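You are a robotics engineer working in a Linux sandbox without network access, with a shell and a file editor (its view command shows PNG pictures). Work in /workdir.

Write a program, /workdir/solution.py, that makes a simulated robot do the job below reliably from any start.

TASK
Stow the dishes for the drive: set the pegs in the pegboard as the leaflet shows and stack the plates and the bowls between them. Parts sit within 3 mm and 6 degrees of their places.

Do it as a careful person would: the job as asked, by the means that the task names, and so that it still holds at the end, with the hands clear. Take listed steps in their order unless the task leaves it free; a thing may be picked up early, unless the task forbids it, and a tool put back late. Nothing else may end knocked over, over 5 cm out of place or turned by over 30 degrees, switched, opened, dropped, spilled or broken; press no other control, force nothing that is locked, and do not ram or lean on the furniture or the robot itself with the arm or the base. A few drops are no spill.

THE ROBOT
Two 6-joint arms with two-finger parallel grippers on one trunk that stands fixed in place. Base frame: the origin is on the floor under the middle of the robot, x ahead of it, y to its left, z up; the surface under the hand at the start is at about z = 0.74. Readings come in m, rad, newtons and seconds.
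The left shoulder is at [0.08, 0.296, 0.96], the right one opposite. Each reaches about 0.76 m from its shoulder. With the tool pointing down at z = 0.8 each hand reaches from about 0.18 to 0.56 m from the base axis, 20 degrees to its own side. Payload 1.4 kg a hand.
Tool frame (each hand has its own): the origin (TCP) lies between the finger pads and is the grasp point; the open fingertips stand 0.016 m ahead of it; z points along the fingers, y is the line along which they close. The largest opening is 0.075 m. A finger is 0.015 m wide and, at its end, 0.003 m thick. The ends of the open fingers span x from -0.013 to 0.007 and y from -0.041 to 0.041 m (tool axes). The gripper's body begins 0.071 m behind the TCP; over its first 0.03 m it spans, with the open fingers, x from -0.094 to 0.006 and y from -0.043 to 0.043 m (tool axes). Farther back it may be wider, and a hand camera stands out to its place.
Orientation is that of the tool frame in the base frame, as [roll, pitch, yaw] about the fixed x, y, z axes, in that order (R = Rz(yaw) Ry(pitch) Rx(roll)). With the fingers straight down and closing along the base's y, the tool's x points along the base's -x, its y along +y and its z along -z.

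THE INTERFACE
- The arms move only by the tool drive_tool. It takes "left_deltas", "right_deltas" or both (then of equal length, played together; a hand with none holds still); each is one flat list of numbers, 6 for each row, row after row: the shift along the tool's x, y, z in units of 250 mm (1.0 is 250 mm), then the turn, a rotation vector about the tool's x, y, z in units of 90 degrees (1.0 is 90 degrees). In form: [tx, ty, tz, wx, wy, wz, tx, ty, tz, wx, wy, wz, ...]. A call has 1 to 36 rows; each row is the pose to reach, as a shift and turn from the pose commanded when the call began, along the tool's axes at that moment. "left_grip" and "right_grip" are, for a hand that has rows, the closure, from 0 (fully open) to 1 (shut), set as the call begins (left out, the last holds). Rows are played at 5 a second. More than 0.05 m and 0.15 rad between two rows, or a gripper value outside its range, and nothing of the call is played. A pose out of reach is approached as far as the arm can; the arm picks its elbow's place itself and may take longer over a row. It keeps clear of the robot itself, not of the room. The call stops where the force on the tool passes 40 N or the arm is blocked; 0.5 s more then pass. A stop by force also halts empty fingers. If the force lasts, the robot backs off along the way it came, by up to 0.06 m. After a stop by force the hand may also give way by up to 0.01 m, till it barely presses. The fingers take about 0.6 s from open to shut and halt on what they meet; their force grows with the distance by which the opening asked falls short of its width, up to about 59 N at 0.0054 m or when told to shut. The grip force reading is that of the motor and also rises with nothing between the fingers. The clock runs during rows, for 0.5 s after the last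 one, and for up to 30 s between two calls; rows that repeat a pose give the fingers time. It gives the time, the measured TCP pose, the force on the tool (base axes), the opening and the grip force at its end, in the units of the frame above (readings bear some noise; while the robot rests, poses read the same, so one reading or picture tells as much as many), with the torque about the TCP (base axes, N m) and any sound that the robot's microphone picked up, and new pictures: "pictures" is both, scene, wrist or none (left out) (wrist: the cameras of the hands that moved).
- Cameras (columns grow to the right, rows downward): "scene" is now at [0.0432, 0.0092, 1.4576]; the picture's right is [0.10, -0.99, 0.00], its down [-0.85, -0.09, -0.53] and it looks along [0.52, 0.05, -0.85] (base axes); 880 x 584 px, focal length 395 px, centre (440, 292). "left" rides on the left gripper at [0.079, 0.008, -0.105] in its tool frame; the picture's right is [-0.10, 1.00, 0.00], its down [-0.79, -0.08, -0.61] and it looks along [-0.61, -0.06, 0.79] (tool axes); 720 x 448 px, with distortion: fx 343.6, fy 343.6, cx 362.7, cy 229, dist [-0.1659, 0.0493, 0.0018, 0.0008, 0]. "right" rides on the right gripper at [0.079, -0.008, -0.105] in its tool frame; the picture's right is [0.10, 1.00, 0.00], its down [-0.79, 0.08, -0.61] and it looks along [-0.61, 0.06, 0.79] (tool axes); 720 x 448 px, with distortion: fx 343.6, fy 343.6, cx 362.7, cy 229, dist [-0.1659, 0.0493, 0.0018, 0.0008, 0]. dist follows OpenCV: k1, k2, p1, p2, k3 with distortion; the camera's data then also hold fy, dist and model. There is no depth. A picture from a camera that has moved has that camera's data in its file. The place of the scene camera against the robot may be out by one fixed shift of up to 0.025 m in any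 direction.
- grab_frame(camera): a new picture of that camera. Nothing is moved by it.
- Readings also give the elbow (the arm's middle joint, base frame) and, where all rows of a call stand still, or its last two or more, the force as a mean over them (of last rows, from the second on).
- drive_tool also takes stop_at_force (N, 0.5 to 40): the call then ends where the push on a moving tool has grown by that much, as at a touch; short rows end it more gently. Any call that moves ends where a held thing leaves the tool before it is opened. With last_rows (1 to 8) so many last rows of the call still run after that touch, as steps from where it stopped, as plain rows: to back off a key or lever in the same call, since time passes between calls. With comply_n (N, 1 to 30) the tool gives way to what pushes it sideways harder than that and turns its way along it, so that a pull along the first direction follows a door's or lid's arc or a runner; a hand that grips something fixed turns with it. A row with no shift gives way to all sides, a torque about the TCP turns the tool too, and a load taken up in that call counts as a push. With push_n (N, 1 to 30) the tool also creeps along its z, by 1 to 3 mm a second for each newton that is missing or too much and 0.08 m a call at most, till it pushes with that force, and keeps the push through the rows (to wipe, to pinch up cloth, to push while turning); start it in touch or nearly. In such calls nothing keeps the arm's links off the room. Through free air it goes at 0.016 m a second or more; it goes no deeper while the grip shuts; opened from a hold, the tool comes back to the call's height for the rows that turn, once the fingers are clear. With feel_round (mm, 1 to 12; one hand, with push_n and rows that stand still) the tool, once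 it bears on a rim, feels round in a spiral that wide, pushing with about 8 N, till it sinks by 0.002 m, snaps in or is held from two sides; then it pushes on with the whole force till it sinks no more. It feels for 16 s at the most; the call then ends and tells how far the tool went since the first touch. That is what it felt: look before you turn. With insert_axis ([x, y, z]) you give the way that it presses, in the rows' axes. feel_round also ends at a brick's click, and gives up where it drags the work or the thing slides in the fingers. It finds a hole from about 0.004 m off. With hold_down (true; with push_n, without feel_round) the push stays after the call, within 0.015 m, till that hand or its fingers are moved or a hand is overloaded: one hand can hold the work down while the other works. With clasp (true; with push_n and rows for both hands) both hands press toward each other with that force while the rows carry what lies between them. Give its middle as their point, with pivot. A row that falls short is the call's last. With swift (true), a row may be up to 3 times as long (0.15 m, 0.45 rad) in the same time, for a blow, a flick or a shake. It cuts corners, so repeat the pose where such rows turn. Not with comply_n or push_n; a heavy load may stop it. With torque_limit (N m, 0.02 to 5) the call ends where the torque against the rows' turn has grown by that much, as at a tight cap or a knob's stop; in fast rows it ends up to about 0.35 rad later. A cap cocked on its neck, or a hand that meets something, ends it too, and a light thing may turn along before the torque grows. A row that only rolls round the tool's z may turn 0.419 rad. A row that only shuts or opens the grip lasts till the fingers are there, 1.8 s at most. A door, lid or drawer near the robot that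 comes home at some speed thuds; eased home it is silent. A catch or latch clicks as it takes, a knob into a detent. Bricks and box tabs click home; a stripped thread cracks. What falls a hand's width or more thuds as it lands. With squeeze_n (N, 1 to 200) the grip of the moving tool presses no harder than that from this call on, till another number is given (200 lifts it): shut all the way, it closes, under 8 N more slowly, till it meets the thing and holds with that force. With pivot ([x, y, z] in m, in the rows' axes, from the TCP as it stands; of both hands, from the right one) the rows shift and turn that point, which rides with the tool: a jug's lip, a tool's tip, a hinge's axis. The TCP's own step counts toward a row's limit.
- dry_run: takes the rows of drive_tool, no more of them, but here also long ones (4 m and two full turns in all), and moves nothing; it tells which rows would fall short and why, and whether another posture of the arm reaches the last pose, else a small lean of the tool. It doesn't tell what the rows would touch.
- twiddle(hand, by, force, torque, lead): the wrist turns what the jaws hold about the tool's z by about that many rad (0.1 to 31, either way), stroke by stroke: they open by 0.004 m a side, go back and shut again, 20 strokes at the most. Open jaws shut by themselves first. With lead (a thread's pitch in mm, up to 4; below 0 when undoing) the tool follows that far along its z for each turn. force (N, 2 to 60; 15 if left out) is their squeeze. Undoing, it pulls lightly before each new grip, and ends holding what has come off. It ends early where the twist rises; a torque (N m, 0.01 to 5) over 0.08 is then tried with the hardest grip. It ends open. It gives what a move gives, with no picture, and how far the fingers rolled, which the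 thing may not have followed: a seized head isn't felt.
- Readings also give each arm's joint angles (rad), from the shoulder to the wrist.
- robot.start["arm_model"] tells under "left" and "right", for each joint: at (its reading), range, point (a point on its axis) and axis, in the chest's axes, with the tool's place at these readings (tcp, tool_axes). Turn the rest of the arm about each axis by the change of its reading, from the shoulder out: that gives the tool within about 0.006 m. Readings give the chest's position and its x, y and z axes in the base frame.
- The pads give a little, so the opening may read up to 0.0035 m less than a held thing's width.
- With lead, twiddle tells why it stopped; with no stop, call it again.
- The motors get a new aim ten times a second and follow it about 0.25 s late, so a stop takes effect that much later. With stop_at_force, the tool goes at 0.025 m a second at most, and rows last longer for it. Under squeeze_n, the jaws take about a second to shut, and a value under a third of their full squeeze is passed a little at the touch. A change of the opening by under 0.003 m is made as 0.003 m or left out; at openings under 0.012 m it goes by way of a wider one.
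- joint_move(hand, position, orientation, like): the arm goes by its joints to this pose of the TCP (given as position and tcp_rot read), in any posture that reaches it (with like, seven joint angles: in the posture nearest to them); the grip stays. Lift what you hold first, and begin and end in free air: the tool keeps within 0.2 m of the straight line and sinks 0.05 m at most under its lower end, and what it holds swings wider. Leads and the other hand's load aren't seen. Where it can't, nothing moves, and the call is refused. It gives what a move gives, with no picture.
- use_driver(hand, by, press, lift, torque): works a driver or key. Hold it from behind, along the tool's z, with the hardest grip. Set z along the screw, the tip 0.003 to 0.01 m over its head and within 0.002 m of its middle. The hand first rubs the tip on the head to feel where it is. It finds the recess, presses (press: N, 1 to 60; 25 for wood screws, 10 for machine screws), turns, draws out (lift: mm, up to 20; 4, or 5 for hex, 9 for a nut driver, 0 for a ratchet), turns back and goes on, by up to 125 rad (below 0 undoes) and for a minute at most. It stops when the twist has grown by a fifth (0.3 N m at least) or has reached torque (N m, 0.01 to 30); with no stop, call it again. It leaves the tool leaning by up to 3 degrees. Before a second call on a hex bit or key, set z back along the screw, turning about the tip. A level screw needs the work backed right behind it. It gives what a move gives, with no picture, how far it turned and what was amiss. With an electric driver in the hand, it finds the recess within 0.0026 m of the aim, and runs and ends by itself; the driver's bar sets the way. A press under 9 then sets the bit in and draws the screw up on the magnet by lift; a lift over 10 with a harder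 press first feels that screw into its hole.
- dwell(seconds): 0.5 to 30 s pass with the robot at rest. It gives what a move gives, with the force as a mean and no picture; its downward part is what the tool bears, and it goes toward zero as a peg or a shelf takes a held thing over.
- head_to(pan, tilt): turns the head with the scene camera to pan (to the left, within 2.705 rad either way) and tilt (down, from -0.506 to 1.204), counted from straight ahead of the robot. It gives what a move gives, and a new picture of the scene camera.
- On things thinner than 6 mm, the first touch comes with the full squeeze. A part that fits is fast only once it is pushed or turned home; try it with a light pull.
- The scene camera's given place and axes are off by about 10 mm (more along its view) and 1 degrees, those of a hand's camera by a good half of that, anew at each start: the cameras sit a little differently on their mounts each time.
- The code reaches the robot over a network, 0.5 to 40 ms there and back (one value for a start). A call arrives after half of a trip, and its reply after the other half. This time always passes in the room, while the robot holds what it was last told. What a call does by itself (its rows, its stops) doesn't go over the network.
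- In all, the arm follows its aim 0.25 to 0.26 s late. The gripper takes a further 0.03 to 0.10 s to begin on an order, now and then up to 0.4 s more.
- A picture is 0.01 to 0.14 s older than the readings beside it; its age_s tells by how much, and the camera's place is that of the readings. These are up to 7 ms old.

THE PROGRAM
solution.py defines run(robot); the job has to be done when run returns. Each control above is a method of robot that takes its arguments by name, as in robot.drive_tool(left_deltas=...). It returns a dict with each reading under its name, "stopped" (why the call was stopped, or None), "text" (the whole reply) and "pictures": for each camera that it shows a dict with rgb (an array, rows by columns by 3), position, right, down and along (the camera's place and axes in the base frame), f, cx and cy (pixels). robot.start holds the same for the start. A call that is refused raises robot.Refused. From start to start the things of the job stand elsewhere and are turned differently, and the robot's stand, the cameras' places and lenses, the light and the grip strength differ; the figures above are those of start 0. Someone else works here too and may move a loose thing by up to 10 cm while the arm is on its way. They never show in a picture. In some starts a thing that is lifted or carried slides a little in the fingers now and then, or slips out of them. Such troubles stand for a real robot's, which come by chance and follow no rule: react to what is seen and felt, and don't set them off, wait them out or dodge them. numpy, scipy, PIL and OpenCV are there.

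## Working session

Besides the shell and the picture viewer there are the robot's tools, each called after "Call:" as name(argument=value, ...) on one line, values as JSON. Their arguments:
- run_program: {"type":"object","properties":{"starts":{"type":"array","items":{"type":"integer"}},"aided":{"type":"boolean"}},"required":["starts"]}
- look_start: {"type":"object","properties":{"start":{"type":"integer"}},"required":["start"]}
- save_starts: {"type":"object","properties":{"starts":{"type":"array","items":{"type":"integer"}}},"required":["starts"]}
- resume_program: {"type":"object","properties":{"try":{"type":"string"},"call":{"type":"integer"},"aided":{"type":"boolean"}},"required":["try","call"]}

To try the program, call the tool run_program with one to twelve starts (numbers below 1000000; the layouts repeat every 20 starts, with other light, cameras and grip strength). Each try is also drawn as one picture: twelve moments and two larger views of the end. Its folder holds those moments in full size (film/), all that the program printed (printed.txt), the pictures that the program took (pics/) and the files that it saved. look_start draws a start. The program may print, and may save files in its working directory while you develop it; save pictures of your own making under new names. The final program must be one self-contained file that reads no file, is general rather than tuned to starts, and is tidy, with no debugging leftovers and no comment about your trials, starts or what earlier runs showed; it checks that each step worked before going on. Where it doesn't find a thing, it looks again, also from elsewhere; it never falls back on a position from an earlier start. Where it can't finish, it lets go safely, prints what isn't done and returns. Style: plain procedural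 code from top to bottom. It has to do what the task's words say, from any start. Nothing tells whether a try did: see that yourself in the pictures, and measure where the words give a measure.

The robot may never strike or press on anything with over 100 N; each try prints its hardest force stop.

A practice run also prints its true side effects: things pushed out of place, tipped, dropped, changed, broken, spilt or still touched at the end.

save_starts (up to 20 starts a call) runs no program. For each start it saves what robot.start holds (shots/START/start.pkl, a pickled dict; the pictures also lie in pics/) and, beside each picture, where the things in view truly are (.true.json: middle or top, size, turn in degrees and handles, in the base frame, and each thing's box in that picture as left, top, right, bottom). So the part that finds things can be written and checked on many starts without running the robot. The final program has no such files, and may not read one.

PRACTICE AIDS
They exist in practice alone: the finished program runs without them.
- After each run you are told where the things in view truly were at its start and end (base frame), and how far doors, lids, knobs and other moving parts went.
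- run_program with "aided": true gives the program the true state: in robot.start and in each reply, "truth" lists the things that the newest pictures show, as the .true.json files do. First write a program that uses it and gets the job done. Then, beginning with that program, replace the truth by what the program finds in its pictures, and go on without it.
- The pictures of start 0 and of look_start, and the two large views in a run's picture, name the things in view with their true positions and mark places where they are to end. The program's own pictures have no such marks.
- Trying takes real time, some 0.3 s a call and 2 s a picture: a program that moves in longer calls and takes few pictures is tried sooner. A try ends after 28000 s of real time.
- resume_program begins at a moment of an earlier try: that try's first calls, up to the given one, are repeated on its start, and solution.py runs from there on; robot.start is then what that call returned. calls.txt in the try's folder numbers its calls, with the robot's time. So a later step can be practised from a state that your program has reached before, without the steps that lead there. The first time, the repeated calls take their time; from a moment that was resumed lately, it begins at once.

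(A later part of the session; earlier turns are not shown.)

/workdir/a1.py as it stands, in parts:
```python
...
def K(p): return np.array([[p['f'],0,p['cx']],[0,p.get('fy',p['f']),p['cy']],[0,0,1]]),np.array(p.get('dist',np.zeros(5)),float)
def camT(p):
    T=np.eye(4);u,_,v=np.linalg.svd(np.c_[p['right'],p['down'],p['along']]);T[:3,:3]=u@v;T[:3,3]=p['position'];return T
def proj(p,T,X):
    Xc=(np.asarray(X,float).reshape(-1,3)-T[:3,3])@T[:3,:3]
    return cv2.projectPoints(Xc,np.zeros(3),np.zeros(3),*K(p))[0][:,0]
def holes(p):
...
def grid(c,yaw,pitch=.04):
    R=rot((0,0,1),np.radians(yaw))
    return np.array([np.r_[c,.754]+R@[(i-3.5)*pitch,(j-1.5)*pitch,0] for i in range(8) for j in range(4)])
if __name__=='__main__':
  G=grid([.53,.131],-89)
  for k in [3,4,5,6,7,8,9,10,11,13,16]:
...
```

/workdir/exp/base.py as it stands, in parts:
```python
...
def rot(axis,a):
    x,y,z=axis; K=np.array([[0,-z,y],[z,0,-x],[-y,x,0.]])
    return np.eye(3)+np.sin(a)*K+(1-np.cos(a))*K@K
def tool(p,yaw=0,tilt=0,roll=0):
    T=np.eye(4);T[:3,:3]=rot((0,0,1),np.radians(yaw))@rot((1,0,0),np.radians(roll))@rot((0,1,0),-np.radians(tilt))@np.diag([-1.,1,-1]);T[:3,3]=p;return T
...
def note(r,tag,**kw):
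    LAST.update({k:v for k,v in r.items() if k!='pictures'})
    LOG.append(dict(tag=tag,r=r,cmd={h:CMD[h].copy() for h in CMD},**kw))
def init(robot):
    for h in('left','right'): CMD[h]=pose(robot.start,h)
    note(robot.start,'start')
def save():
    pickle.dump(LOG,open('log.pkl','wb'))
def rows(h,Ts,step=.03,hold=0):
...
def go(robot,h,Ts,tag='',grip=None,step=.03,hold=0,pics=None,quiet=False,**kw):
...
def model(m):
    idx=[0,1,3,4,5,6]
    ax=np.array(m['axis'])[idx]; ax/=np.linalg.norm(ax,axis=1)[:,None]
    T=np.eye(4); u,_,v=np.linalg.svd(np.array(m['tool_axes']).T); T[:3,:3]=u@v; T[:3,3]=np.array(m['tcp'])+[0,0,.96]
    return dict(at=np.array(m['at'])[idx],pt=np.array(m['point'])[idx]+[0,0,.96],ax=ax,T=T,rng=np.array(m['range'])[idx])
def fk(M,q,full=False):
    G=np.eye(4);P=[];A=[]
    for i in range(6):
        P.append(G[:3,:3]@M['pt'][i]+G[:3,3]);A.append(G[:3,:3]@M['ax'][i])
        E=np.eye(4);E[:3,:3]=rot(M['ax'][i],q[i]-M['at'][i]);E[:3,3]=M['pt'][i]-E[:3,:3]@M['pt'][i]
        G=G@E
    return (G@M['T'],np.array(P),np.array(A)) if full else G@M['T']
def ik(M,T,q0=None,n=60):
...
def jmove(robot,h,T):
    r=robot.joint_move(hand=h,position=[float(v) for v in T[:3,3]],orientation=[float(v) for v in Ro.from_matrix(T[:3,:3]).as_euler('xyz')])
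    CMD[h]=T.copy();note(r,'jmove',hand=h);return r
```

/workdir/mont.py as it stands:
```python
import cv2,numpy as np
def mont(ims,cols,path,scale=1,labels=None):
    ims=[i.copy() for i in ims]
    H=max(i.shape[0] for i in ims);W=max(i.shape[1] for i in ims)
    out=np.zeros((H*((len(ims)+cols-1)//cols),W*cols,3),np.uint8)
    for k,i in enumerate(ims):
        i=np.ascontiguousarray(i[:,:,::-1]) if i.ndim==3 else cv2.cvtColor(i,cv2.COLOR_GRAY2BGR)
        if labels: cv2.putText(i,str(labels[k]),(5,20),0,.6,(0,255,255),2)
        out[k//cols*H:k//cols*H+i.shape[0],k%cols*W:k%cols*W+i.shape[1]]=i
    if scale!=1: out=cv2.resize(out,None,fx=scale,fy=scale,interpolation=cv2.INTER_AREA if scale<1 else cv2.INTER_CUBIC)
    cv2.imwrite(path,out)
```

```bash
cd /workdir; cat >> a1.py <<'E'
def pose(r,h):
    T=np.eye(4);T[:3,:3]=Ro.from_euler('xyz',r[h+'_tcp_rot']).as_matrix();T[:3,3]=r[h+'_position'];return T
def truecam(p,G,T=None):
    T=camT(p) if T is None else T
    H=holes(p);best=None;U=proj(p,T,G)
    for h in H:
        for u in U:
            if np.linalg.norm(h[:2]-u)>45:continue
            D=np.linalg.norm(H[:,None,:2]-(U+h[:2]-u)[None],axis=2)
            s=np.maximum(0,1-D.min(1)/8).sum()-.02*np.linalg.norm(h[:2]-u)
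            if best is None or s>best[0]:best=(s,D)
    D=best[1]
    def TT(x):
        A=T.copy();A[:3,:3]=Ro.from_rotvec(x[3:]).as_matrix()@T[:3,:3];A[:3,3]+=x[:3];return A
    x=np.zeros(6)
    for th in(8,8,3):
        ok=D.min(1)<th;j=D.argmin(1)
        f=least_squares(lambda x:(proj(p,TT(x),G[j[ok]])-H[ok,:2]).ravel(),x);x=f.x
        D=np.linalg.norm(H[:,None,:2]-proj(p,TT(x),G)[None],axis=2)
    return TT(x),ok.sum(),np.sqrt(np.mean(f.fun**2))
E
sed -i "s#^L=pickle.load.*##; s#^  G=grid(\[.53,.131\],-89)#  L=pickle.load(open('runs/003_start0/log.pkl','rb'));G=grid([.53,.131],-89)#" a1.py
cat > a2.py <<'E'
from a1 import *
L=pickle.load(open('runs/004_start0/log.pkl','rb'))
M=model(L[0]['r']['arm_model']['left']);G=grid([.53,.131],-89)
idx=[0,1,3,4,5,6];qp=None;D0=None
for k,l in enumerate(L):
    if l.get('hand')!='left':continue
    r=l['r'];q=np.array(r['left_joint angles'])[idx]
    qc,e=ik(M,l['cmd']['left'],q)
    ex=''
    if 'left' in r.get('pictures',{}):
        p=r['pictures']['left'];A,n,rms=truecam(p,G)
        Tt=pose(r,'left');true=A@np.linalg.inv(camT(p))@Tt
        qt,_=ik(M,true,q);qr,_=ik(M,Tt,q)
        ex=f'n{n} true-read mm {np.round(1000*(true[:3,3]-Tt[:3,3]),1)} deg {np.round(np.degrees(Ro.from_matrix(true[:3,:3]@Tt[:3,:3].T).as_rotvec()),2)} q {np.round(1000*(qt-qr)).astype(int)}'
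    print(k,l['tag'],'dq',np.round(1000*(q-qp)).astype(int) if qp is not None else '','cmd-q',np.round(1000*(qc-q)).astype(int),ex)
    qp=q
E
python3 a2.py | sed 's/  */ /g'
```

```text
2 jmove dq cmd-q [ 3 6 -30 -52 18 15] 
3 dq [ 0 2 -9 -43 6 3] cmd-q [ 3 4 -21 -9 12 12] 
4 dq [ 51 145 -54 -100 17 51] cmd-q [ 7 25 -27 -11 13 13] n29 true-read mm [-0.6 2. 2.7] deg [ 2.28 2.59 -0.27] q [ 6 39 -84 99 24 -6]
5 j0 dq [43 0 -7 -3 2 4] cmd-q [ 6 25 -18 -9 11 9] n30 true-read mm [-0.3 2.6 2.4] deg [ 2.47 2.45 -0.25] q [ 5 39 -83 98 26 -8]
6 j0 dq [-33 0 0 0 3 -2] cmd-q [ -3 25 -18 -9 8 11] n29 true-read mm [-1.2 -0.4 2.6] deg [ 2.35 2.53 -0.53] q [ 11 39 -85 99 25 -6]
7 j0 dq [-42 3 -4 0 0 -2] cmd-q [ -3 22 -14 -9 8 13] n29 true-read mm [-0.9 -1.1 2.7] deg [ 2.21 2.64 -0.5 ] q [ 13 41 -88 101 25 -4]
8 j0 dq [37 0 0 0 0 4] cmd-q [ 2 22 -15 -9 8 9] n31 true-read mm [-0.4 1.6 2.5] deg [ 2.37 2.54 -0.22] q [ 7 40 -86 99 26 -5]
9 j1 dq [ 0 40 0 -6 0 0] cmd-q [ 2 24 -14 -3 8 9] n27 true-read mm [-0.4 1.3 3. ] deg [ 2.36 2.56 -0.34] q [ 7 40 -87 101 26 -6]
10 j1 dq [ 0 -3 -1 4 0 0] cmd-q [ 2 -15 -14 -6 8 9] n27 true-read mm [-0.9 1.4 1.7] deg [ 2.37 2.67 -0.29] q [ 8 42 -85 99 26 -5]
11 j1 dq [ 0 -32 -2 2 0 0] cmd-q [ 2 -25 -12 -8 8 9] n30 true-read mm [-1.1 1.5 0.7] deg [ 2.38 2.71 -0.27] q [ 7 43 -83 97 25 -5]
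12 j1 dq [ 0 2 0 -2 0 0] cmd-q [ 2 15 -12 -6 8 9] n30 true-read mm [-0.8 1.2 2.2] deg [ 2.35 2.6 -0.28] q [ 8 41 -85 99 25 -5]
13 j2 dq [ 0 2 16 0 0 0] cmd-q [ 2 13 14 -6 8 9] n28 true-read mm [-0.3 1.7 2.8] deg [ 2.34 2.53 -0.26] q [ 7 39 -85 99 25 -6]
14 j2 dq [ 0 0 -21 0 0 0] cmd-q [ 2 13 -7 -6 8 9] n31 true-read mm [-0.5 1.8 2.2] deg [ 2.32 2.54 -0.23] q [ 6 40 -84 98 25 -6]
15 j2 dq [ 0 -2 -47 -2 2 0] cmd-q [ 2 15 -2 -4 6 9] n28 true-read mm [-0.8 1.7 1.9] deg [ 2.3 2.59 -0.19] q [ 6 41 -87 100 25 -6]
16 j2 dq [ 2 2 22 0 0 0] cmd-q [ 0 13 18 -4 6 9] n29 true-read mm [-0.7 1.9 2.3] deg [ 2.33 2.56 -0.16] q [ 6 40 -86 100 25 -5]
17 j3 dq [-2 0 14 65 -2 0] cmd-q [ 2 13 4 21 8 9] n28 true-read mm [-0.1 1.4 3.1] deg [ 2.34 2.51 -0.31] q [ 7 42 -88 100 26 -5]
18 j3 dq [ 2 0 0 -56 0 1] cmd-q [ 0 13 4 -13 8 8] n31 true-read mm [-0.6 1.9 2.3] deg [ 2.36 2.57 -0.2 ] q [ 6 40 -86 100 26 -5]
19 j3 dq [ 0 0 0 -86 2 0] cmd-q [ 0 13 4 -17 6 8] n27 true-read mm [-1.2 1.7 0.9] deg [ 2.38 2.64 -0.13] q [ 7 39 -83 99 26 -6]
20 j3 dq [-2 0 0 61 -2 -1] cmd-q [ 2 13 4 12 8 9] n29 true-read mm [-0.7 1.4 2.1] deg [ 2.35 2.51 -0.24] q [ 7 39 -84 98 26 -6]
21 j4 dq [ 2 0 0 0 86 0] cmd-q [ 0 13 4 12 12 9] n28 true-read mm [-0.6 0.8 2.1] deg [ 2.29 2.61 -0.24] q [ 8 41 -86 99 25 -5]
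22 j4 dq [ -2 0 2 6 -68 0] cmd-q [ 2 13 2 6 -10 9] n29 true-read mm [-0.2 1.7 2.1] deg [ 2.48 2.5 -0.2 ] q [ 7 41 -87 100 28 -6]
23 j4 dq [ 2 0 -2 0 -88 1] cmd-q [ 0 13 4 6 -12 8] n30 true-read mm [-0.3 2.9 2. ] deg [ 2.56 2.48 -0.14] q [ 5 40 -85 100 29 -7]
24 j4 dq [ 0 0 0 3 63 0] cmd-q [ 0 13 4 3 15 8] n30 true-read mm [-0.5 1.7 2. ] deg [ 2.31 2.56 -0.22] q [ 6 40 -85 99 25 -6]
25 j5 dq [ 0 2 0 0 6 84] cmd-q [ 0 11 4 3 9 14] n31 true-read mm [-0.1 1.6 2.1] deg [ 2.33 2.57 -0.26] q [ 6 42 -89 101 25 -7]
26 j5 dq [ 0 0 0 0 0 -65] cmd-q [ 0 11 4 3 9 -11] n30 true-read mm [-0.5 1.6 2.2] deg [ 2.26 2.55 -0.1 ] q [ 6 40 -86 99 25 -4]
27 j5 dq [ 0 0 0 0 1 -83] cmd-q [ 0 11 4 3 8 -18] n29 true-read mm [-0.8 1.3 2.1] deg [ 2.26 2.53 -0.11] q [ 7 39 -83 97 25 -3]
28 j5 dq [ 0 0 0 0 0 61] cmd-q [ 0 11 4 3 8 11] n30 true-read mm [-0.6 1.7 2.2] deg [ 2.34 2.56 -0.22] q [ 7 40 -85 99 25 -6]
```

```bash
cd /workdir; cat > exp/e3.py <<'E'
def run(robot):
    init(robot)
    b=[t for t in robot.start['truth'] if t['name']=='dish pegboard'][0];c=np.array(b['centre'])
    rng=np.random.default_rng(1)
    for h,s in(('left',1),('right',-1)):
        jmove(robot,h,tool([.27,.5*s,.97]))
    go(robot,'left',CMD['left'],pics='scene',hold=1)
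    for h,s in(('left',1),('right',-1)):
        M=model(robot.start['arm_model'][h]);n=0
        go(robot,h,tool([.33,.15*s,.95],-20*s,10),quiet=True)
        while n<16:
            p=np.array([c[0]+rng.uniform(-.17,.02),c[1]+rng.uniform(-.2,.2),rng.uniform(.86,.92)])
            az=np.degrees(np.arctan2(p[1]-.3*s,p[0]-.06))
            T=tool(p,az+rng.uniform(-1,1)*(80 if n%3==0 else 30),rng.uniform(-5,35),rng.uniform(-20,20))
            q,e=ik(M,T)
            if e>1e-3 or q[2]<.6:continue
            cam=T[:3,3]+T[:3,:3]@[.079,0,-.105];al=T[:3,:3]@[-.45,0,.89]
            hit=cam+al*(.754-cam[2])/al[2]
            if al[2]>-.2 or abs(hit[0]-c[0])>.1 or abs(hit[1]-c[1])>.13 or cam[0]<.27:continue
            n+=1
            go(robot,h,T,'cal',hold=4,pics='wrist',quiet=True,grip=[0,0,.5,1][n%4])
        go(robot,h,[tool([.33,.15*s,.95],-20*s,10),tool([.27,.5*s,.97])],quiet=True)
    save()
E
cat exp/base.py exp/e3.py > solution.py
```

```text
(no output)
```

Call:
run_program(starts=[0,1,11,13], aided=true)

```text
start 0: the program ran to its end; ended at 100 s after 39 calls; force stops 0; side effects: none; picture: runs/005_start0/film.png
truly, at the start (base frame, m): dish pegboard middle [0.53, 0.131, 0.747], turned -89.0 degrees; short peg middle [0.362, 0.232, 0.771], turned -88.0 degrees; short peg middle [0.365, 0.153, 0.771], turned -88.0 degrees; short peg middle [0.366, 0.113, 0.771], turned -88.0 degrees; short peg middle [0.371, -0.007, 0.771], turned -88.0 degrees; tall peg middle [0.363, 0.192, 0.786], turned -88.0 degrees; tall peg middle [0.368, 0.073, 0.786], turned -88.0 degrees; tall peg middle [0.37, 0.033, 0.786], turned -88.0 degrees; tall peg middle [0.373, -0.047, 0.786], turned -88.0 degrees; camping plate middle [0.411, 0.399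, 0.755], turned -100.0 degrees; camping plate middle [0.584, 0.402, 0.755], turned -91.0 degrees; camping bowl middle [0.385, -0.168, 0.764], turned -89.0 degrees; camping bowl middle [0.542, -0.254, 0.764], turned -100.0 degrees; camping bowl middle [0.589, -0.129, 0.764], turned -94.0 degrees; door side cookie middle [0.44, -0.465, 0.801], turned -90.0 degrees; window side cookie middle [0.515, -0.465, 0.801], turned 90.0 degrees
truly, at the end (base frame, m): dish pegboard middle [0.53, 0.131, 0.747], turned -89.0 degrees; short peg middle [0.362, 0.232, 0.771], turned -88.0 degrees; short peg middle [0.365, 0.153, 0.771], turned -88.0 degrees; short peg middle [0.366, 0.113, 0.771], turned -88.0 degrees; short peg middle [0.371, -0.007, 0.771], turned -88.0 degrees; tall peg middle [0.363, 0.192, 0.786], turned -88.0 degrees; tall peg middle [0.368, 0.073, 0.786], turned -88.0 degrees; tall peg middle [0.37, 0.033, 0.786], turned -88.0 degrees; tall peg middle [0.373, -0.047, 0.786], turned -88.0 degrees; camping plate middle [0.411, 0.399, 0.755], turned -100.0 degrees; camping plate middle [0.584, 0.402, 0.755], turned -91.0 degrees; camping bowl middle [0.385, -0.168, 0.764], turned -89.0 degrees; camping bowl middle [0.542, -0.254, 0.764], turned -100.0 degrees; camping bowl middle [0.589, -0.129, 0.764], turned -94.0 degrees; door side cookie middle [0.44, -0.465, 0.801], turned -90.0 degrees; window side cookie middle [0.515, -0.465, 0.801], turned 90.0 degrees
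3  left t 3.1 pos [0.2673 0.5002 0.975 ] err [-2.7  0.2  5. ] [0.78 0.01 0.89] F [-1.9, -2.2, 0.2] w 0.075 0.1 None

start 1: the program ran to its end; ended at 101 s after 39 calls; force stops 0; side effects: none; picture: runs/005_start1/film.png
truly, at the start (base frame, m): dish pegboard middle [0.552, -0.03, 0.747], turned -91.0 degrees; short peg middle [0.386, 0.086, 0.771], turned -98.0 degrees; short peg middle [0.375, 0.007, 0.771], turned -98.0 degrees; short peg middle [0.37, -0.033, 0.771], turned -98.0 degrees; short peg middle [0.354, -0.152, 0.771], turned -98.0 degrees; tall peg middle [0.381, 0.046, 0.786], turned -98.0 degrees; tall peg middle [0.365, -0.073, 0.786], turned -98.0 degrees; tall peg middle [0.36, -0.112, 0.786], turned -98.0 degrees; tall peg middle [0.349, -0.192, 0.786], turned -98.0 degrees; camping plate middle [0.404, 0.231, 0.755], turned -89.0 degrees; camping plate middle [0.596, 0.268, 0.755], turned -78.0 degrees; camping bowl middle [0.376, -0.312, 0.764], turned -87.0 degrees; camping bowl middle [0.578, -0.414, 0.764], turned -80.0 degrees; camping bowl middle [0.519, -0.28, 0.764], turned -93.0 degrees; peg holder middle [0.367, -0.053, 0.748], turned -98.0 degrees
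truly, at the end (base frame, m): dish pegboard middle [0.552, -0.03, 0.747], turned -91.0 degrees; short peg middle [0.386, 0.086, 0.771], turned -98.0 degrees; short peg middle [0.375, 0.007, 0.771], turned -98.0 degrees; short peg middle [0.37, -0.033, 0.771], turned -98.0 degrees; short peg middle [0.354, -0.152, 0.771], turned -98.0 degrees; tall peg middle [0.381, 0.046, 0.786], turned -98.0 degrees; tall peg middle [0.365, -0.073, 0.786], turned -98.0 degrees; tall peg middle [0.36, -0.112, 0.786], turned -98.0 degrees; tall peg middle [0.349, -0.192, 0.786], turned -98.0 degrees; camping plate middle [0.404, 0.231, 0.755], turned -89.0 degrees; camping plate middle [0.596, 0.268, 0.755], turned -78.0 degrees; camping bowl middle [0.376, -0.312, 0.764], turned -87.0 degrees; camping bowl middle [0.578, -0.414, 0.764], turned -80.0 degrees; camping bowl middle [0.519, -0.28, 0.764], turned -93.0 degrees; door side cookie middle [0.44, -0.615, 0.801], turned -90.0 degrees; window side cookie middle [0.515, -0.615, 0.801], turned 90.0 degrees
3  left t 3.9 pos [0.2841 0.4881 0.9784] err [ 14.1 -11.9   8.4] [ 1.28 -0.55 -3.41] F [8.6, -6.6, 3.9] w 0.0749 0.0 None

start 11: the program ran to its end; ended at 98 s after 39 calls; force stops 0; side effects: none; picture: runs/005_start11/film.png
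truly, at the start (base frame, m): dish pegboard middle [0.532, 0.033, 0.747], turned -86.0 degrees; short peg middle [0.361, 0.139, 0.771], turned -95.0 degrees; short peg middle [0.355, 0.059, 0.771], turned -95.0 degrees; short peg middle [0.351, 0.02, 0.771], turned -95.0 degrees; short peg middle [0.342, -0.1, 0.771], turned -95.0 degrees; tall peg middle [0.358, 0.099, 0.786], turned -95.0 degrees; tall peg middle [0.348, -0.02, 0.786], turned -95.0 degrees; tall peg middle [0.345, -0.06, 0.786], turned -95.0 degrees; tall peg middle [0.338, -0.14, 0.786], turned -95.0 degrees; camping plate middle [0.379, 0.326, 0.755], turned -85.0 degrees; camping plate middle [0.584, 0.306, 0.755], turned -81.0 degrees; camping bowl middle [0.326, -0.26, 0.764], turned -80.0 degrees; camping bowl middle [0.48, -0.385, 0.764], turned -85.0 degrees; camping bowl middle [0.581, -0.229, 0.764], turned -77.0 degrees; peg holder middle [0.35, 0.0, 0.748], turned -95.0 degrees
truly, at the end (base frame, m): dish pegboard middle [0.532, 0.033, 0.747], turned -86.0 degrees; short peg middle [0.361, 0.139, 0.771], turned -95.0 degrees; short peg middle [0.355, 0.059, 0.771], turned -95.0 degrees; short peg middle [0.351, 0.02, 0.771], turned -95.0 degrees; short peg middle [0.342, -0.1, 0.771], turned -95.0 degrees; tall peg middle [0.358, 0.099, 0.786], turned -95.0 degrees; tall peg middle [0.348, -0.02, 0.786], turned -95.0 degrees; tall peg middle [0.345, -0.06, 0.786], turned -95.0 degrees; tall peg middle [0.338, -0.14, 0.786], turned -95.0 degrees; camping plate middle [0.379, 0.326, 0.755], turned -85.0 degrees; camping plate middle [0.584, 0.306, 0.755], turned -81.0 degrees; camping bowl middle [0.326, -0.26, 0.764], turned -80.0 degrees; camping bowl middle [0.48, -0.385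, 0.764], turned -85.0 degrees; camping bowl middle [0.581, -0.229, 0.764], turned -77.0 degrees; door side cookie middle [0.39, -0.565, 0.801], turned -90.0 degrees; window side cookie middle [0.465, -0.565, 0.801], turned 90.0 degrees
3  left t 4.0 pos [0.2704 0.5002 0.968 ] err [ 0.4  0.2 -2. ] [-0.5   0.91  0.9 ] F [5.5, 4.4, 2.8] w 0.075 0.1 None

start 13: the program ran to its end; ended at 102 s after 39 calls; force stops 0; side effects: none; picture: runs/005_start13/film.png
truly, at the start (base frame, m): dish pegboard middle [0.468, 0.076, 0.747], turned -91.0 degrees; short peg middle [0.333, 0.192, 0.771], turned -90.0 degrees; short peg middle [0.333, 0.112, 0.771], turned -90.0 degrees; short peg middle [0.333, 0.072, 0.771], turned -90.0 degrees; short peg middle [0.333, -0.048, 0.771], turned -90.0 degrees; tall peg middle [0.333, 0.152, 0.786], turned -90.0 degrees; tall peg middle [0.333, 0.032, 0.786], turned -90.0 degrees; tall peg middle [0.333, -0.008, 0.786], turned -90.0 degrees; tall peg middle [0.333, -0.088, 0.786], turned -90.0 degrees; camping plate middle [0.318, 0.371, 0.755], turned -98.0 degrees; camping plate middle [0.506, 0.366, 0.755], turned -98.0 degrees; camping bowl middle [0.338, -0.183, 0.764], turned -83.0 degrees; camping bowl middle [0.39, -0.332, 0.764], turned 34.0 degrees; camping bowl middle [0.556, -0.209, 0.764], turned -75.0 degrees; peg holder middle [0.333, 0.052, 0.748], turned -90.0 degrees
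truly, at the end (base frame, m): dish pegboard middle [0.468, 0.076, 0.747], turned -91.0 degrees; short peg middle [0.333, 0.192, 0.771], turned -90.0 degrees; short peg middle [0.333, 0.112, 0.771], turned -90.0 degrees; short peg middle [0.333, 0.072, 0.771], turned -90.0 degrees; short peg middle [0.333, -0.048, 0.771], turned -90.0 degrees; tall peg middle [0.333, 0.152, 0.786], turned -90.0 degrees; tall peg middle [0.333, 0.032, 0.786], turned -90.0 degrees; tall peg middle [0.333, -0.008, 0.786], turned -90.0 degrees; tall peg middle [0.333, -0.088, 0.786], turned -90.0 degrees; camping plate middle [0.318, 0.371, 0.755], turned -98.0 degrees; camping plate middle [0.506, 0.366, 0.755], turned -98.0 degrees; camping bowl middle [0.338, -0.183, 0.764], turned -83.0 degrees; camping bowl middle [0.39, -0.332, 0.764], turned 34.0 degrees; camping bowl middle [0.556, -0.209, 0.764], turned -75.0 degrees; door side cookie middle [0.34, -0.515, 0.801], turned -90.0 degrees; window side cookie middle [0.415, -0.515, 0.801], turned 90.0 degrees
3  left t 4.0 pos [0.2689 0.5004 0.9776] err [-1.1  0.4  7.6] [ 0.9  -0.51  0.84] F [0.5, -0.8, 3.1] w 0.075 0.0 None
```

```bash
cd /workdir; cat > a3.py <<'E'
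from a1 import *
import sys
idx=[0,1,3,4,5,6]
out={}
for s in (0,1,11,13):
    L=pickle.load(open(f'runs/005_start{s}/log.pkl','rb'))
    b=[t for t in L[0]['r']['truth'] if t['name']=='dish pegboard'][0];G=grid(b['centre'][:2],b['yaw'])
    for h in('left','right'):
        M=model(L[0]['r']['arm_model'][h]);obs=[];C=np.eye(4)
        for l in L:
            if l['tag']!='cal' or l['hand']!=h:continue
            r=l['r'];p=r['pictures'][h];Tt=pose(r,h);X=np.linalg.inv(Tt)@camT(p)
            best=None
            for ry in(0,.05):
              for rx in (-.04,0,.04):
                T=camT(p);T[:3,:3]=rot((0,1,0),ry)@rot((1,0,0),rx)@T[:3,:3]
                try:A,n,rms=truecam(p,G,T)
                except Exception as e:continue
                d=np.linalg.norm(A[:3,3]-T[:3,3])
                if n>=10 and rms<.3 and d<.024:best=A;break
              if best is not None:break
            if best is None:continue
            q,_=ik(M,Tt,np.array(r[h+'_joint angles'])[idx]);qc,_=ik(M,l['cmd'][h],q)
            obs.append(dict(q=q,A=best,X=X,T=Tt,lag=qc-q,n=n))
        out[s,h]=(M,obs);print(s,h,len(obs))
pickle.dump(out,open('tmp/cal.pkl','wb'))
E
python3 a3.py
cat > a4.py <<'E'
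from a1 import *
out=pickle.load(open('tmp/cal.pkl','rb'))
def se3(x):
    T=np.eye(4);T[:3,:3]=Ro.from_rotvec(x[3:]).as_matrix();T[:3,3]=x[:3];return T
def torque(M,q):
    F,P,A=fk(M,q,True)
    coms=[(1,(P[1]+P[2])/2,1.4),(2,(P[2]+P[3])/2,1.0),(3,(P[3]+P[4])/2,.45),(4,P[5],.4),(5,F[:3,3]+F[:3,:3]@[-.035,0,-.08],.7)]
    return np.array([sum(A[i]@np.cross(c-P[i],[0,0,-9.81*m]) for k,c,m in coms if k>=i) for i in range(6)])
for use in ('offs','offs+sag','offs+sag+lash','offs+sag+lash+base'):
  print(use)
  for (s,h),(M,obs) in out.items():
    X=obs[0]['X'];tq=[torque(M,o['q']) for o in obs]
    def res(x):
        R=[]
        for o,t in zip(obs,tq):
            q=o['q']+x[:6]
            if 'sag' in use:q=q+x[15:21]*t
            if 'lash' in use:q=q-x[21:27]*np.sign(o['lag'])
            B=se3([x[12],x[13],0,0,0,x[14]])
            if 'base' in use:B=B@se3([0,0,x[27],x[28],x[29],0])
            C=B@fk(M,q)@se3(x[6:12])@X
            a=(C@np.linalg.inv(X))[:3,3]-(o['A']@np.linalg.inv(X))[:3,3]
            R.append(np.r_[a,.1*Ro.from_matrix(C[:3,:3]@o['A'][:3,:3].T).as_rotvec()])
        return np.array(R)
    pri=np.r_[[.03]*6,[.005]*3,[.01]*3,.001,.001,.005,[.005]*3,[.03]*3,[.01]*6,.005,.01,.01]
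    f=least_squares(lambda x:np.r_[res(x).ravel()/.0007,x/pri],np.zeros(30));R=res(f.x)
    print(s,h,'rms mm',np.round(1000*R[:,:3].std(0),1),'deg',np.round(np.degrees(R[:,3:].std(0)*10),2),'off',np.round(f.x[:6]*1000).astype(int),'cam',np.round(f.x[6:12]*1000).astype(int),'sag',np.round(f.x[16:21]*1000,1),'lash',np.round(f.x[21:27]*1000,1) if 'lash' in use else '')
E
python3 a4.py | sed 's/  */ /g'
```

```text
0 left 15
0 right 16
1 left 15
1 right 16
11 left 15
11 right 16
13 left 16
13 right 16
offs
0 left rms mm [0.8 1.2 0.9] deg [0.18 0.24 0.13] off [-27 1 10 48 18 -5] cam [-2 -5 -6 -9 -7 1] sag [0. 0. 0. 0. 0.] lash 
0 right rms mm [0.6 1.1 1.2] deg [0.24 0.17 0.16] off [-21 -3 26 23 -9 35] cam [ -2 4 1 7 -11 3] sag [0. 0. 0. 0. 0.] lash 
1 left rms mm [ 5.8 12.6 3. ] deg [1.55 0.96 0.69] off [ -29 44 -109 96 20 -39] cam [11 -6 11 26 58 5] sag [0. 0. 0. 0. 0.] lash 
1 right rms mm [0.7 0.9 0.5] deg [0.24 0.18 0.17] off [ 19 4 -2 -34 -9 15] cam [-4 -2 -4 6 -2 2] sag [0. 0. 0. 0. 0.] lash 
11 left rms mm [0.7 0.8 0.8] deg [0.17 0.2 0.12] off [ 7 1 10 -9 20 -46] cam [ 11 0 -13 -3 -10 5] sag [0. 0. 0. 0. 0.] lash 
11 right rms mm [0.8 0.9 0.6] deg [0.18 0.13 0.2 ] off [-2 5 7 -5 19 46] cam [-3 1 -3 7 0 5] sag [0. 0. 0. 0. 0.] lash 
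13 left rms mm [0.9 1.1 0.5] deg [0.21 0.17 0.15] off [-24 1 5 39 -6 17] cam [-5 -3 5 9 -7 -1] sag [0. 0. 0. 0. 0.] lash 
13 right rms mm [0.8 1.6 1.1] deg [0.25 0.23 0.21] off [-48 16 7 74 10 24] cam [ 6 -1 -6 4 2 3] sag [0. 0. 0. 0. 0.] lash 
offs+sag
0 left rms mm [0.5 1.2 0.8] deg [0.2 0.18 0.13] off [-24 8 -14 52 13 -7] cam [ -1 -4 -4 -14 -5 1] sag [-0.3 1.6 16.9 -6.7 2.1] lash 
0 right rms mm [0.7 1.1 1.2] deg [0.22 0.18 0.16] off [-21 -5 11 23 -9 34] cam [ -2 4 2 7 -11 3] sag [0.1 2. 9.2 8.5 2.2] lash 
1 left rms mm [ 5.7 12.5 2.8] deg [1.61 0.93 0.64] off [ -24 112 -137 101 21 -40] cam [11 -6 10 26 55 5] sag [ -4. -0.7 16.6 -21. -66.3] lash 
1 right rms mm [0.6 0.9 0.3] deg [0.28 0.14 0.19] off [ 16 -20 13 -32 -7 16] cam [-4 -2 -2 5 -2 2] sag [ 1.3 -1.5 4. 24. 4.6] lash 
11 left rms mm [0.6 0.8 0.8] deg [0.14 0.13 0.14] off [ 6 -15 0 -6 19 -46] cam [ 12 0 -10 -3 -9 5] sag [ 1. 1.5 11. 21.2 7.7] lash 
11 right rms mm [0.7 0.9 0.6] deg [0.16 0.13 0.19] off [-3 -3 20 -4 20 47] cam [-3 1 -2 6 -1 5] sag [ 0.3 -1.4 -0.9 14.8 -1.4] lash 
13 left rms mm [0.7 1. 0.5] deg [0.19 0.14 0.14] off [-24 0 -16 40 -7 16] cam [-4 -3 7 9 -6 -1] sag [ 0. 2.9 14.2 4.1 5.6] lash 
13 right rms mm [0.8 1.6 0.9] deg [0.29 0.2 0.2 ] off [-47 36 -17 78 10 22] cam [ 7 -1 -6 3 0 3] sag [-1.2 1.9 10. 12.2 1.2] lash 
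offs+sag+lash
0 left rms mm [0.4 0.8 0.6] deg [0.19 0.18 0.1 ] off [-23 4 -10 54 14 -7] cam [ -2 -4 -4 -13 -5 2] sag [ 0.3 0.6 14. -8.8 -1.5] lash [ 3. 1.3 -1. -0.2 0.6 1.1]
0 right rms mm [0.5 0.7 1. ] deg [0.2 0.2 0.13] off [-20 -4 -4 22 -9 33] cam [-1 5 2 5 -8 3] sag [ 0.6 3. 9.5 -8. 0.2] lash [ 2.6 0.7 -1.5 -1. 2.9 0.8]
1 left rms mm [5.5 7.6 1.8] deg [1.61 0.89 1.31] off [-45 10 -53 114 20 -33] cam [ 2 -3 16 16 14 4] sag [ 1. -5.1 59.9 -115.2 -12.5] lash [-18.5 -0.1 -8.3 -22.9 21.8 -21.1]
1 right rms mm [0.4 0.6 0.2] deg [0.25 0.11 0.14] off [ 18 -21 5 -32 -5 16] cam [-4 -2 -2 4 -1 2] sag [ 1.4 -0.1 3.7 21. 4. ] lash [2. 1. 0.7 0.6 0.7 0.6]
11 left rms mm [0.5 0.6 0.6] deg [0.17 0.12 0.13] off [ 6 -16 5 -8 19 -47] cam [ 12 0 -10 -2 -7 5] sag [ 1.3 -0. 13.5 16.8 1. ] lash [ 0.7 1.5 -0.1 -0.4 -1.8 1.8]
11 right rms mm [0.4 0.5 0.3] deg [0.13 0.09 0.13] off [-1 -7 14 -4 22 48] cam [-3 1 -1 5 0 5] sag [ 0.7 -1.1 3.5 12.7 -1.5] lash [2.2 1.3 0.2 0.2 0.6 0.2]
13 left rms mm [0.3 0.5 0.3] deg [0.14 0.11 0.05] off [-21 12 -16 39 -8 16] cam [-4 -3 5 8 -6 -1] sag [-0.1 1.4 11.7 1.8 -0.3] lash [3.4 1.9 0.7 0.9 2.1 1.6]
13 right rms mm [0.5 1.1 0.6] deg [0.27 0.15 0.15] off [-45 29 -34 84 13 23] cam [ 7 -1 -5 1 -3 3] sag [-0.3 3.7 11.4 -9.5 1.7] lash [ 2.8 2. -0.8 2.7 4.6 0.7]
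offs+sag+lash+base
0 left rms mm [0.5 0.6 0.8] deg [0.26 0.19 0.1 ] off [ -4 -21 8 59 14 -7] cam [ -2 -5 -5 -15 -7 2] sag [ 1. -2. 13. -12.4 2. ] lash [ 2.7 1.5 -0.5 0.2 0.7 0.9]
0 right rms mm [0.6 0.7 0.8] deg [0.19 0.17 0.12] off [-25 -4 -1 20 -11 30] cam [-1 5 2 3 -9 3] sag [ 0.6 2.7 11.3 -7.2 0.2] lash [ 2.5 0.9 -1.2 -0.7 2.6 1. ]
1 left rms mm [5.3 7.3 1.4] deg [1.49 0.95 1.27] off [-32 90 -45 61 6 -49] cam [ 4 -2 25 19 0 6] sag [ -2.7 -3.3 66.5 -81.4 -0.9] lash [-17.8 -0.2 -6.4 -22.6 21.9 -20.2]
1 right rms mm [0.3 0.5 0.3] deg [0.08 0.09 0.09] off [ -9 -8 -2 -34 -10 11] cam [-4 -2 -2 -2 3 2] sag [ 1.2 0.1 3.9 12.3 1.8] lash [1.7 1.5 0.7 0.3 0.8 0.7]
11 left rms mm [0.4 0.6 0.3] deg [0.14 0.12 0.11] off [ 2 -20 4 -6 17 -49] cam [ 12 0 -11 0 -7 5] sag [ 1.4 0.3 12.3 14.7 1.5] lash [ 0.9 1.4 0.1 -0.2 -1.3 1.6]
11 right rms mm [0.4 0.5 0.3] deg [0.12 0.09 0.12] off [-5 -5 13 -3 21 46] cam [-3 1 -2 3 0 5] sag [ 0.6 -1.2 3.6 12.3 -1.7] lash [2.2 1.3 0.2 0.1 0.6 0.4]
13 left rms mm [0.3 0.3 0.4] deg [0.1 0.1 0.07] off [ -9 -15 -3 45 -6 20] cam [-4 -3 4 6 -8 -2] sag [ 0.8 0.2 11.2 0.8 0.9] lash [3.3 1.7 0.8 1.1 1.9 1.9]
13 right rms mm [0.4 0.7 0.8] deg [0.24 0.14 0.22] off [-10 -27 -29 99 24 32] cam [ 7 -1 -5 2 -8 4] sag [ 1.9 4.6 11.8 -6.6 5.6] lash [ 3. 2.1 -0.8 2.2 4.6 1.1]
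```

```bash
cd /workdir; cat > a5.py <<'E'
from a1 import *
def back(p,uv,z):
    T=camT(p);n=cv2.undistortPoints(np.array([[uv]],float),*K(p))[0,0];d=T[:3,:3]@np.r_[n,1]
    return T[:3,3]+d*(z-T[2,3])/d[2]
for s,pts in ((1,[(98,408),(600,365)]),(10,[(110,318),(233,96),(700,125)]),(16,[(98,400),(640,316)]),(3,[(78,422)]),(18,[(200,332)])):
    p=pickle.load(open(f'shots/{s}/start.pkl','rb'))['pictures']['scene']
    print(s,[back(p,u,.74) for u in pts])
ims=[]
for s in (1,13):
    L=pickle.load(open(f'runs/005_start{s}/log.pkl','rb'));ims.append(L[3]['r']['pictures']['scene']['rgb'])
mont(ims,2,'tmp/a.png')
ims=[]
for s in (0,1,11,13):
    L=pickle.load(open(f'runs/005_start{s}/log.pkl','rb'))
    for h in('left','right'):
        l=[l for l in L if l['tag']=='cal' and l['hand']==h][0];p=l['r']['pictures'][h]
        X=np.linalg.inv(pose(l['r'],h))@camT(p);w=l['r'][h+'_gripper_width']/2
        im=cv2.resize(p['rgb'][150:240,240:490],None,fx=3,fy=3,interpolation=cv2.INTER_CUBIC)
        for u in proj(p,X,[[x,y,.016] for x in(.007,0,-.008) for y in(-w,w)]):cv2.circle(im,tuple(np.int32((u-[240,150]+.5)*3)),2,(255,0,0),-1)
        ims.append(im)
mont(ims,2,'tmp/b.png')
E
python3 a5.py
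```

```text
1 [array([0.285 , 0.5304, 0.74  ]), array([ 0.303 , -0.2954,  0.74  ])]
10 [array([0.4124, 0.6797, 0.74  ]), array([1.1575, 0.6995, 0.74  ]), array([ 1.1259, -0.618 ,  0.74  ])]
16 [array([0.311 , 0.5692, 0.74  ]), array([ 0.3132, -0.4678,  0.74  ])]
3 [array([0.2857, 0.5462, 0.74  ])]
18 [array([0.1883, 0.5419, 0.74  ])]
```

View /workdir/tmp/a.png

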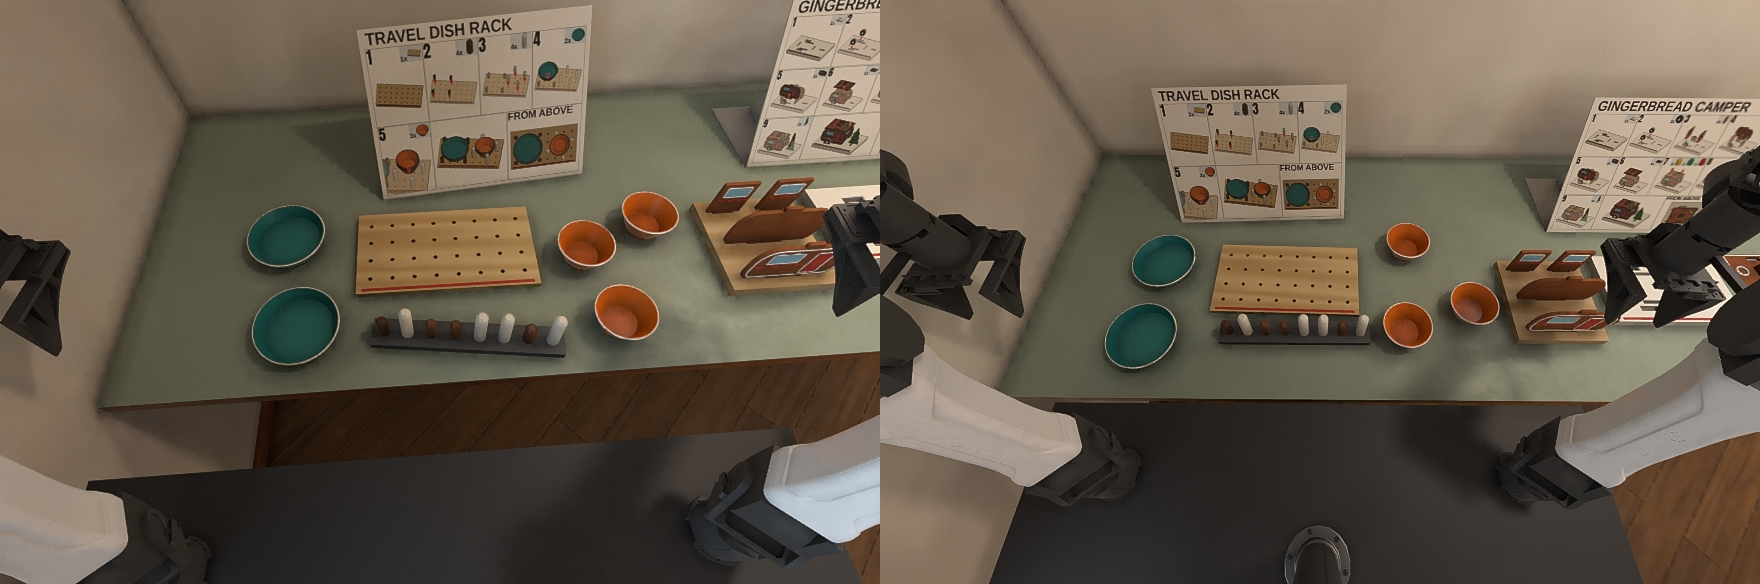

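View /workdir/tmp/b.png

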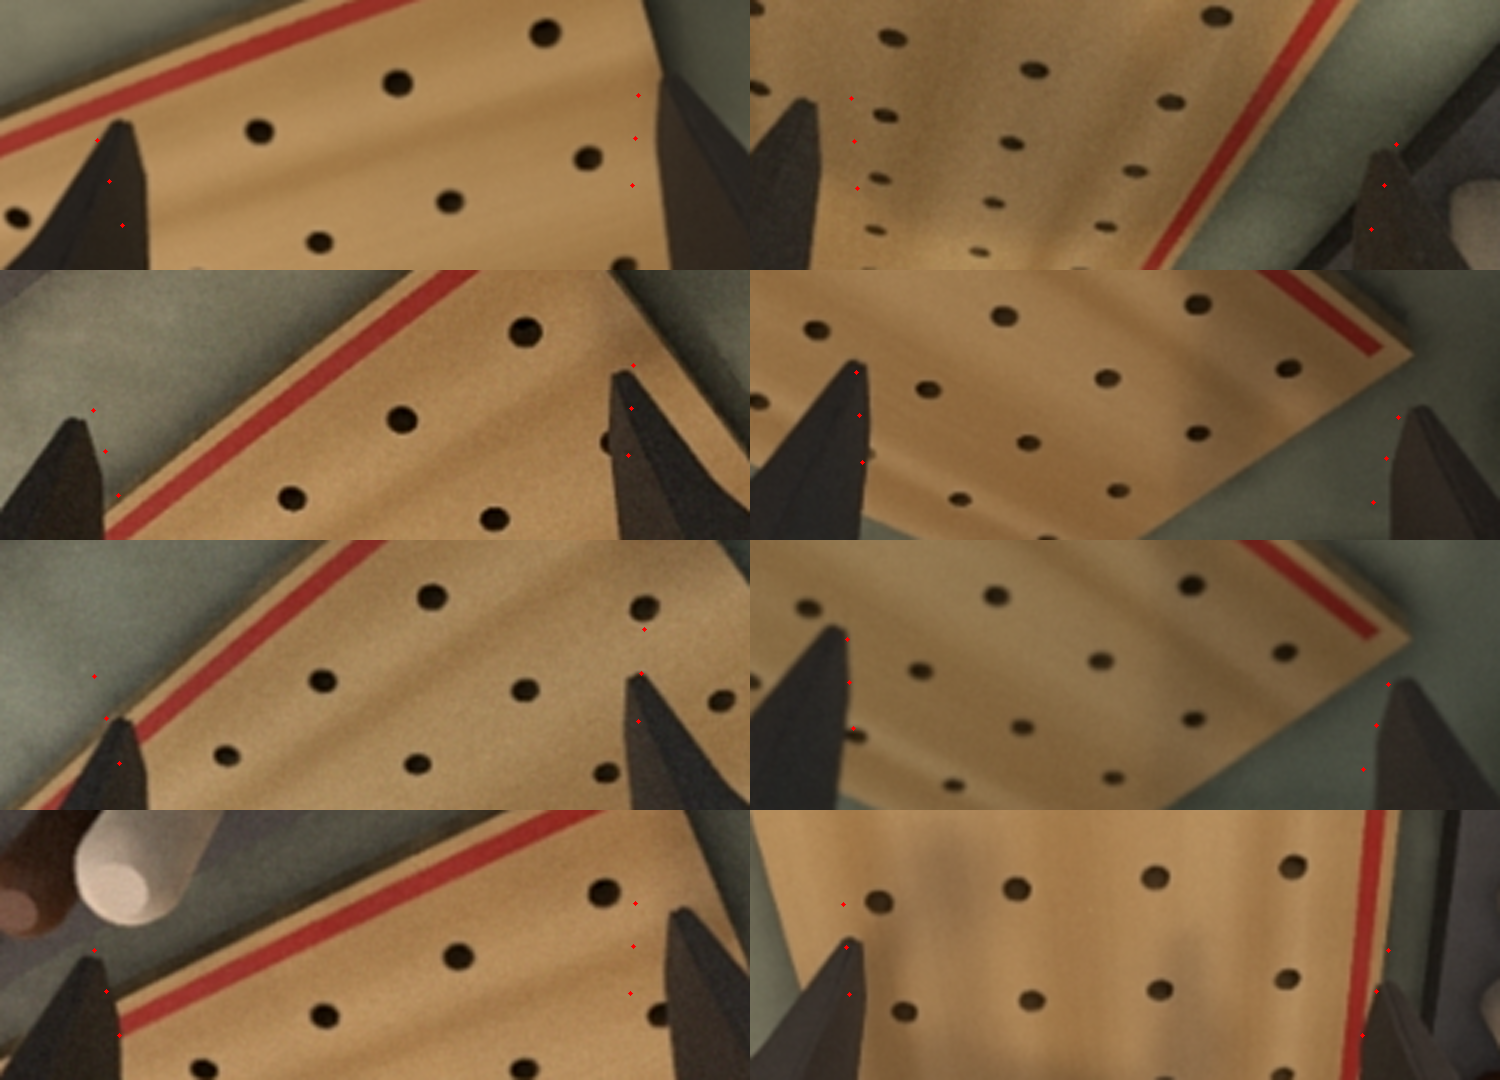

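```bash
cd /workdir; cat > exp/e4.py <<'E'
def run(robot):
    init(robot)
    go(robot,'right',[tool([.33,-.33,1.0],0,0),tool([.33,-.2,1.0],0,0),tool([.33,-.13,1.02],90,40)],quiet=True)
    go(robot,'left',tool([.36,.13,.97],0,0),hold=4,grip=.73,quiet=True)
    r=robot.grab_frame(camera='right');note(r,'side');print(r.keys())
    go(robot,'left',tool([.36,.13,.97],90,0),hold=4,quiet=True)
    r=robot.grab_frame(camera='right');note(r,'front')
    go(robot,'left',tool([.36,.13,.97],0,45),hold=4,quiet=True)
    r=robot.grab_frame(camera='right');note(r,'side45')
    go(robot,'right',tool([.2,-.42,1.0],-40,0),quiet=True)
    go(robot,'left',tool([.18,.40,1.0],40,0),hold=3,pics='scene')
    for h,s in(('left',1),):
      for x,y,z,yaw,t in [(.25,.1,.79,-45,0),(.25,.1,.79,0,0),(.25,.1,.79,-45,20),(.25,.3,.79,0,0),(.25,.3,.79,0,15),(.30,.1,.79,-40,40),(.32,.1,.79,-40,40),(.34,.1,.79,-40,40),(.32,.1,.79,0,30),(.34,.1,.79,0,40),(.36,.1,.79,0,40),(.38,.1,.79,0,50),(.32,.25,.79,0,40),(.35,.25,.79,0,40)]:
        r=robot.dry_run(left_deltas=rows(h,[tool([x,y,.95],yaw,t),tool([x,y,z],yaw,t)],step=.04))
        print((x,y,z,yaw,t),r['text'][:300].replace('\n',' | '))
    print(r.keys())
    save()
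E
cat exp/base.py exp/e4.py > solution.py
```

```text
(no output)
```

Call:
run_program(starts=[0])

```text
start 0: the program ran to its end; ended at 23 s after 23 calls; force stops 0; side effects: none; picture: runs/006_start0/film.png
truly, at the start (base frame, m): dish pegboard middle [0.53, 0.131, 0.747], turned -89.0 degrees; short peg middle [0.362, 0.232, 0.771], turned -88.0 degrees; short peg middle [0.365, 0.153, 0.771], turned -88.0 degrees; short peg middle [0.366, 0.113, 0.771], turned -88.0 degrees; short peg middle [0.371, -0.007, 0.771], turned -88.0 degrees; tall peg middle [0.363, 0.192, 0.786], turned -88.0 degrees; tall peg middle [0.368, 0.073, 0.786], turned -88.0 degrees; tall peg middle [0.37, 0.033, 0.786], turned -88.0 degrees; tall peg middle [0.373, -0.047, 0.786], turned -88.0 degrees; camping plate middle [0.411, 0.399, 0.755], turned -100.0 degrees; camping plate middle [0.584, 0.402, 0.755], turned -91.0 degrees; camping bowl middle [0.385, -0.168, 0.764], turned -89.0 degrees; camping bowl middle [0.542, -0.254, 0.764], turned -100.0 degrees; camping bowl middle [0.589, -0.129, 0.764], turned -94.0 degrees; door side cookie middle [0.44, -0.465, 0.801], turned -90.0 degrees; window side cookie middle [0.515, -0.465, 0.801], turned 90.0 degrees
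truly, at the end (base frame, m): dish pegboard middle [0.53, 0.131, 0.747], turned -89.0 degrees; short peg middle [0.362, 0.232, 0.771], turned -88.0 degrees; short peg middle [0.365, 0.153, 0.771], turned -88.0 degrees; short peg middle [0.366, 0.113, 0.771], turned -88.0 degrees; short peg middle [0.371, -0.007, 0.771], turned -88.0 degrees; tall peg middle [0.363, 0.192, 0.786], turned -88.0 degrees; tall peg middle [0.368, 0.073, 0.786], turned -88.0 degrees; tall peg middle [0.37, 0.033, 0.786], turned -88.0 degrees; tall peg middle [0.373, -0.047, 0.786], turned -88.0 degrees; camping plate middle [0.411, 0.399, 0.755], turned -100.0 degrees; camping plate middle [0.584, 0.402, 0.755], turned -91.0 degrees; camping bowl middle [0.385, -0.168, 0.764], turned -89.0 degrees; camping bowl middle [0.542, -0.254, 0.764], turned -100.0 degrees; camping bowl middle [0.589, -0.129, 0.764], turned -94.0 degrees; door side cookie middle [0.44, -0.465, 0.801], turned -90.0 degrees; window side cookie middle [0.515, -0.465, 0.801], turned 90.0 degrees
dict_keys(['stopped', 'text', 'taken', 'pictures'])
9  left t 23.0 pos [0.1787 0.3994 0.9973] err [-1.3 -0.6 -2.7] [0.24 0.21 0.37] F [-1.4, -3.8, -3.5] w 0.0205 0.1 None
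(0.25, 0.1, 0.79, -45, 0) every row is in reach
(0.25, 0.1, 0.79, 0, 0) every row is in reach
(0.25, 0.1, 0.79, -45, 20) every row is in reach
(0.25, 0.3, 0.79, 0, 0) every row is in reach
(0.25, 0.3, 0.79, 0, 15) left hand would fall short: row 8, 9, 10 (row 8: the arm would meet the robot's body; short by 0.026 m and 0.0 rad; another posture of the arm reaches the last pose)
(0.3, 0.1, 0.79, -40, 40) every row is in reach
(0.32, 0.1, 0.79, -40, 40) every row is in reach
(0.34, 0.1, 0.79, -40, 40) every row is in reach
(0.32, 0.1, 0.79, 0, 30) every row is in reach
(0.34, 0.1, 0.79, 0, 40) every row is in reach
(0.36, 0.1, 0.79, 0, 40) every row is in reach
(0.38, 0.1, 0.79, 0, 50) every row is in reach
(0.32, 0.25, 0.79, 0, 40) left hand would fall short: row 12 (row 12: the arm would meet the robot's body; short by 0.041 m and 0.0 rad; no clear posture reaches the last pose from here; it does with the tool turned by [-0.192, 0.0, -0.175] rad about the base axes)
(0.35, 0.25, 0.79, 0, 40) every row is in reach
dict_keys(['stopped', 'text', 'every row is in reach', 'pictures'])
```

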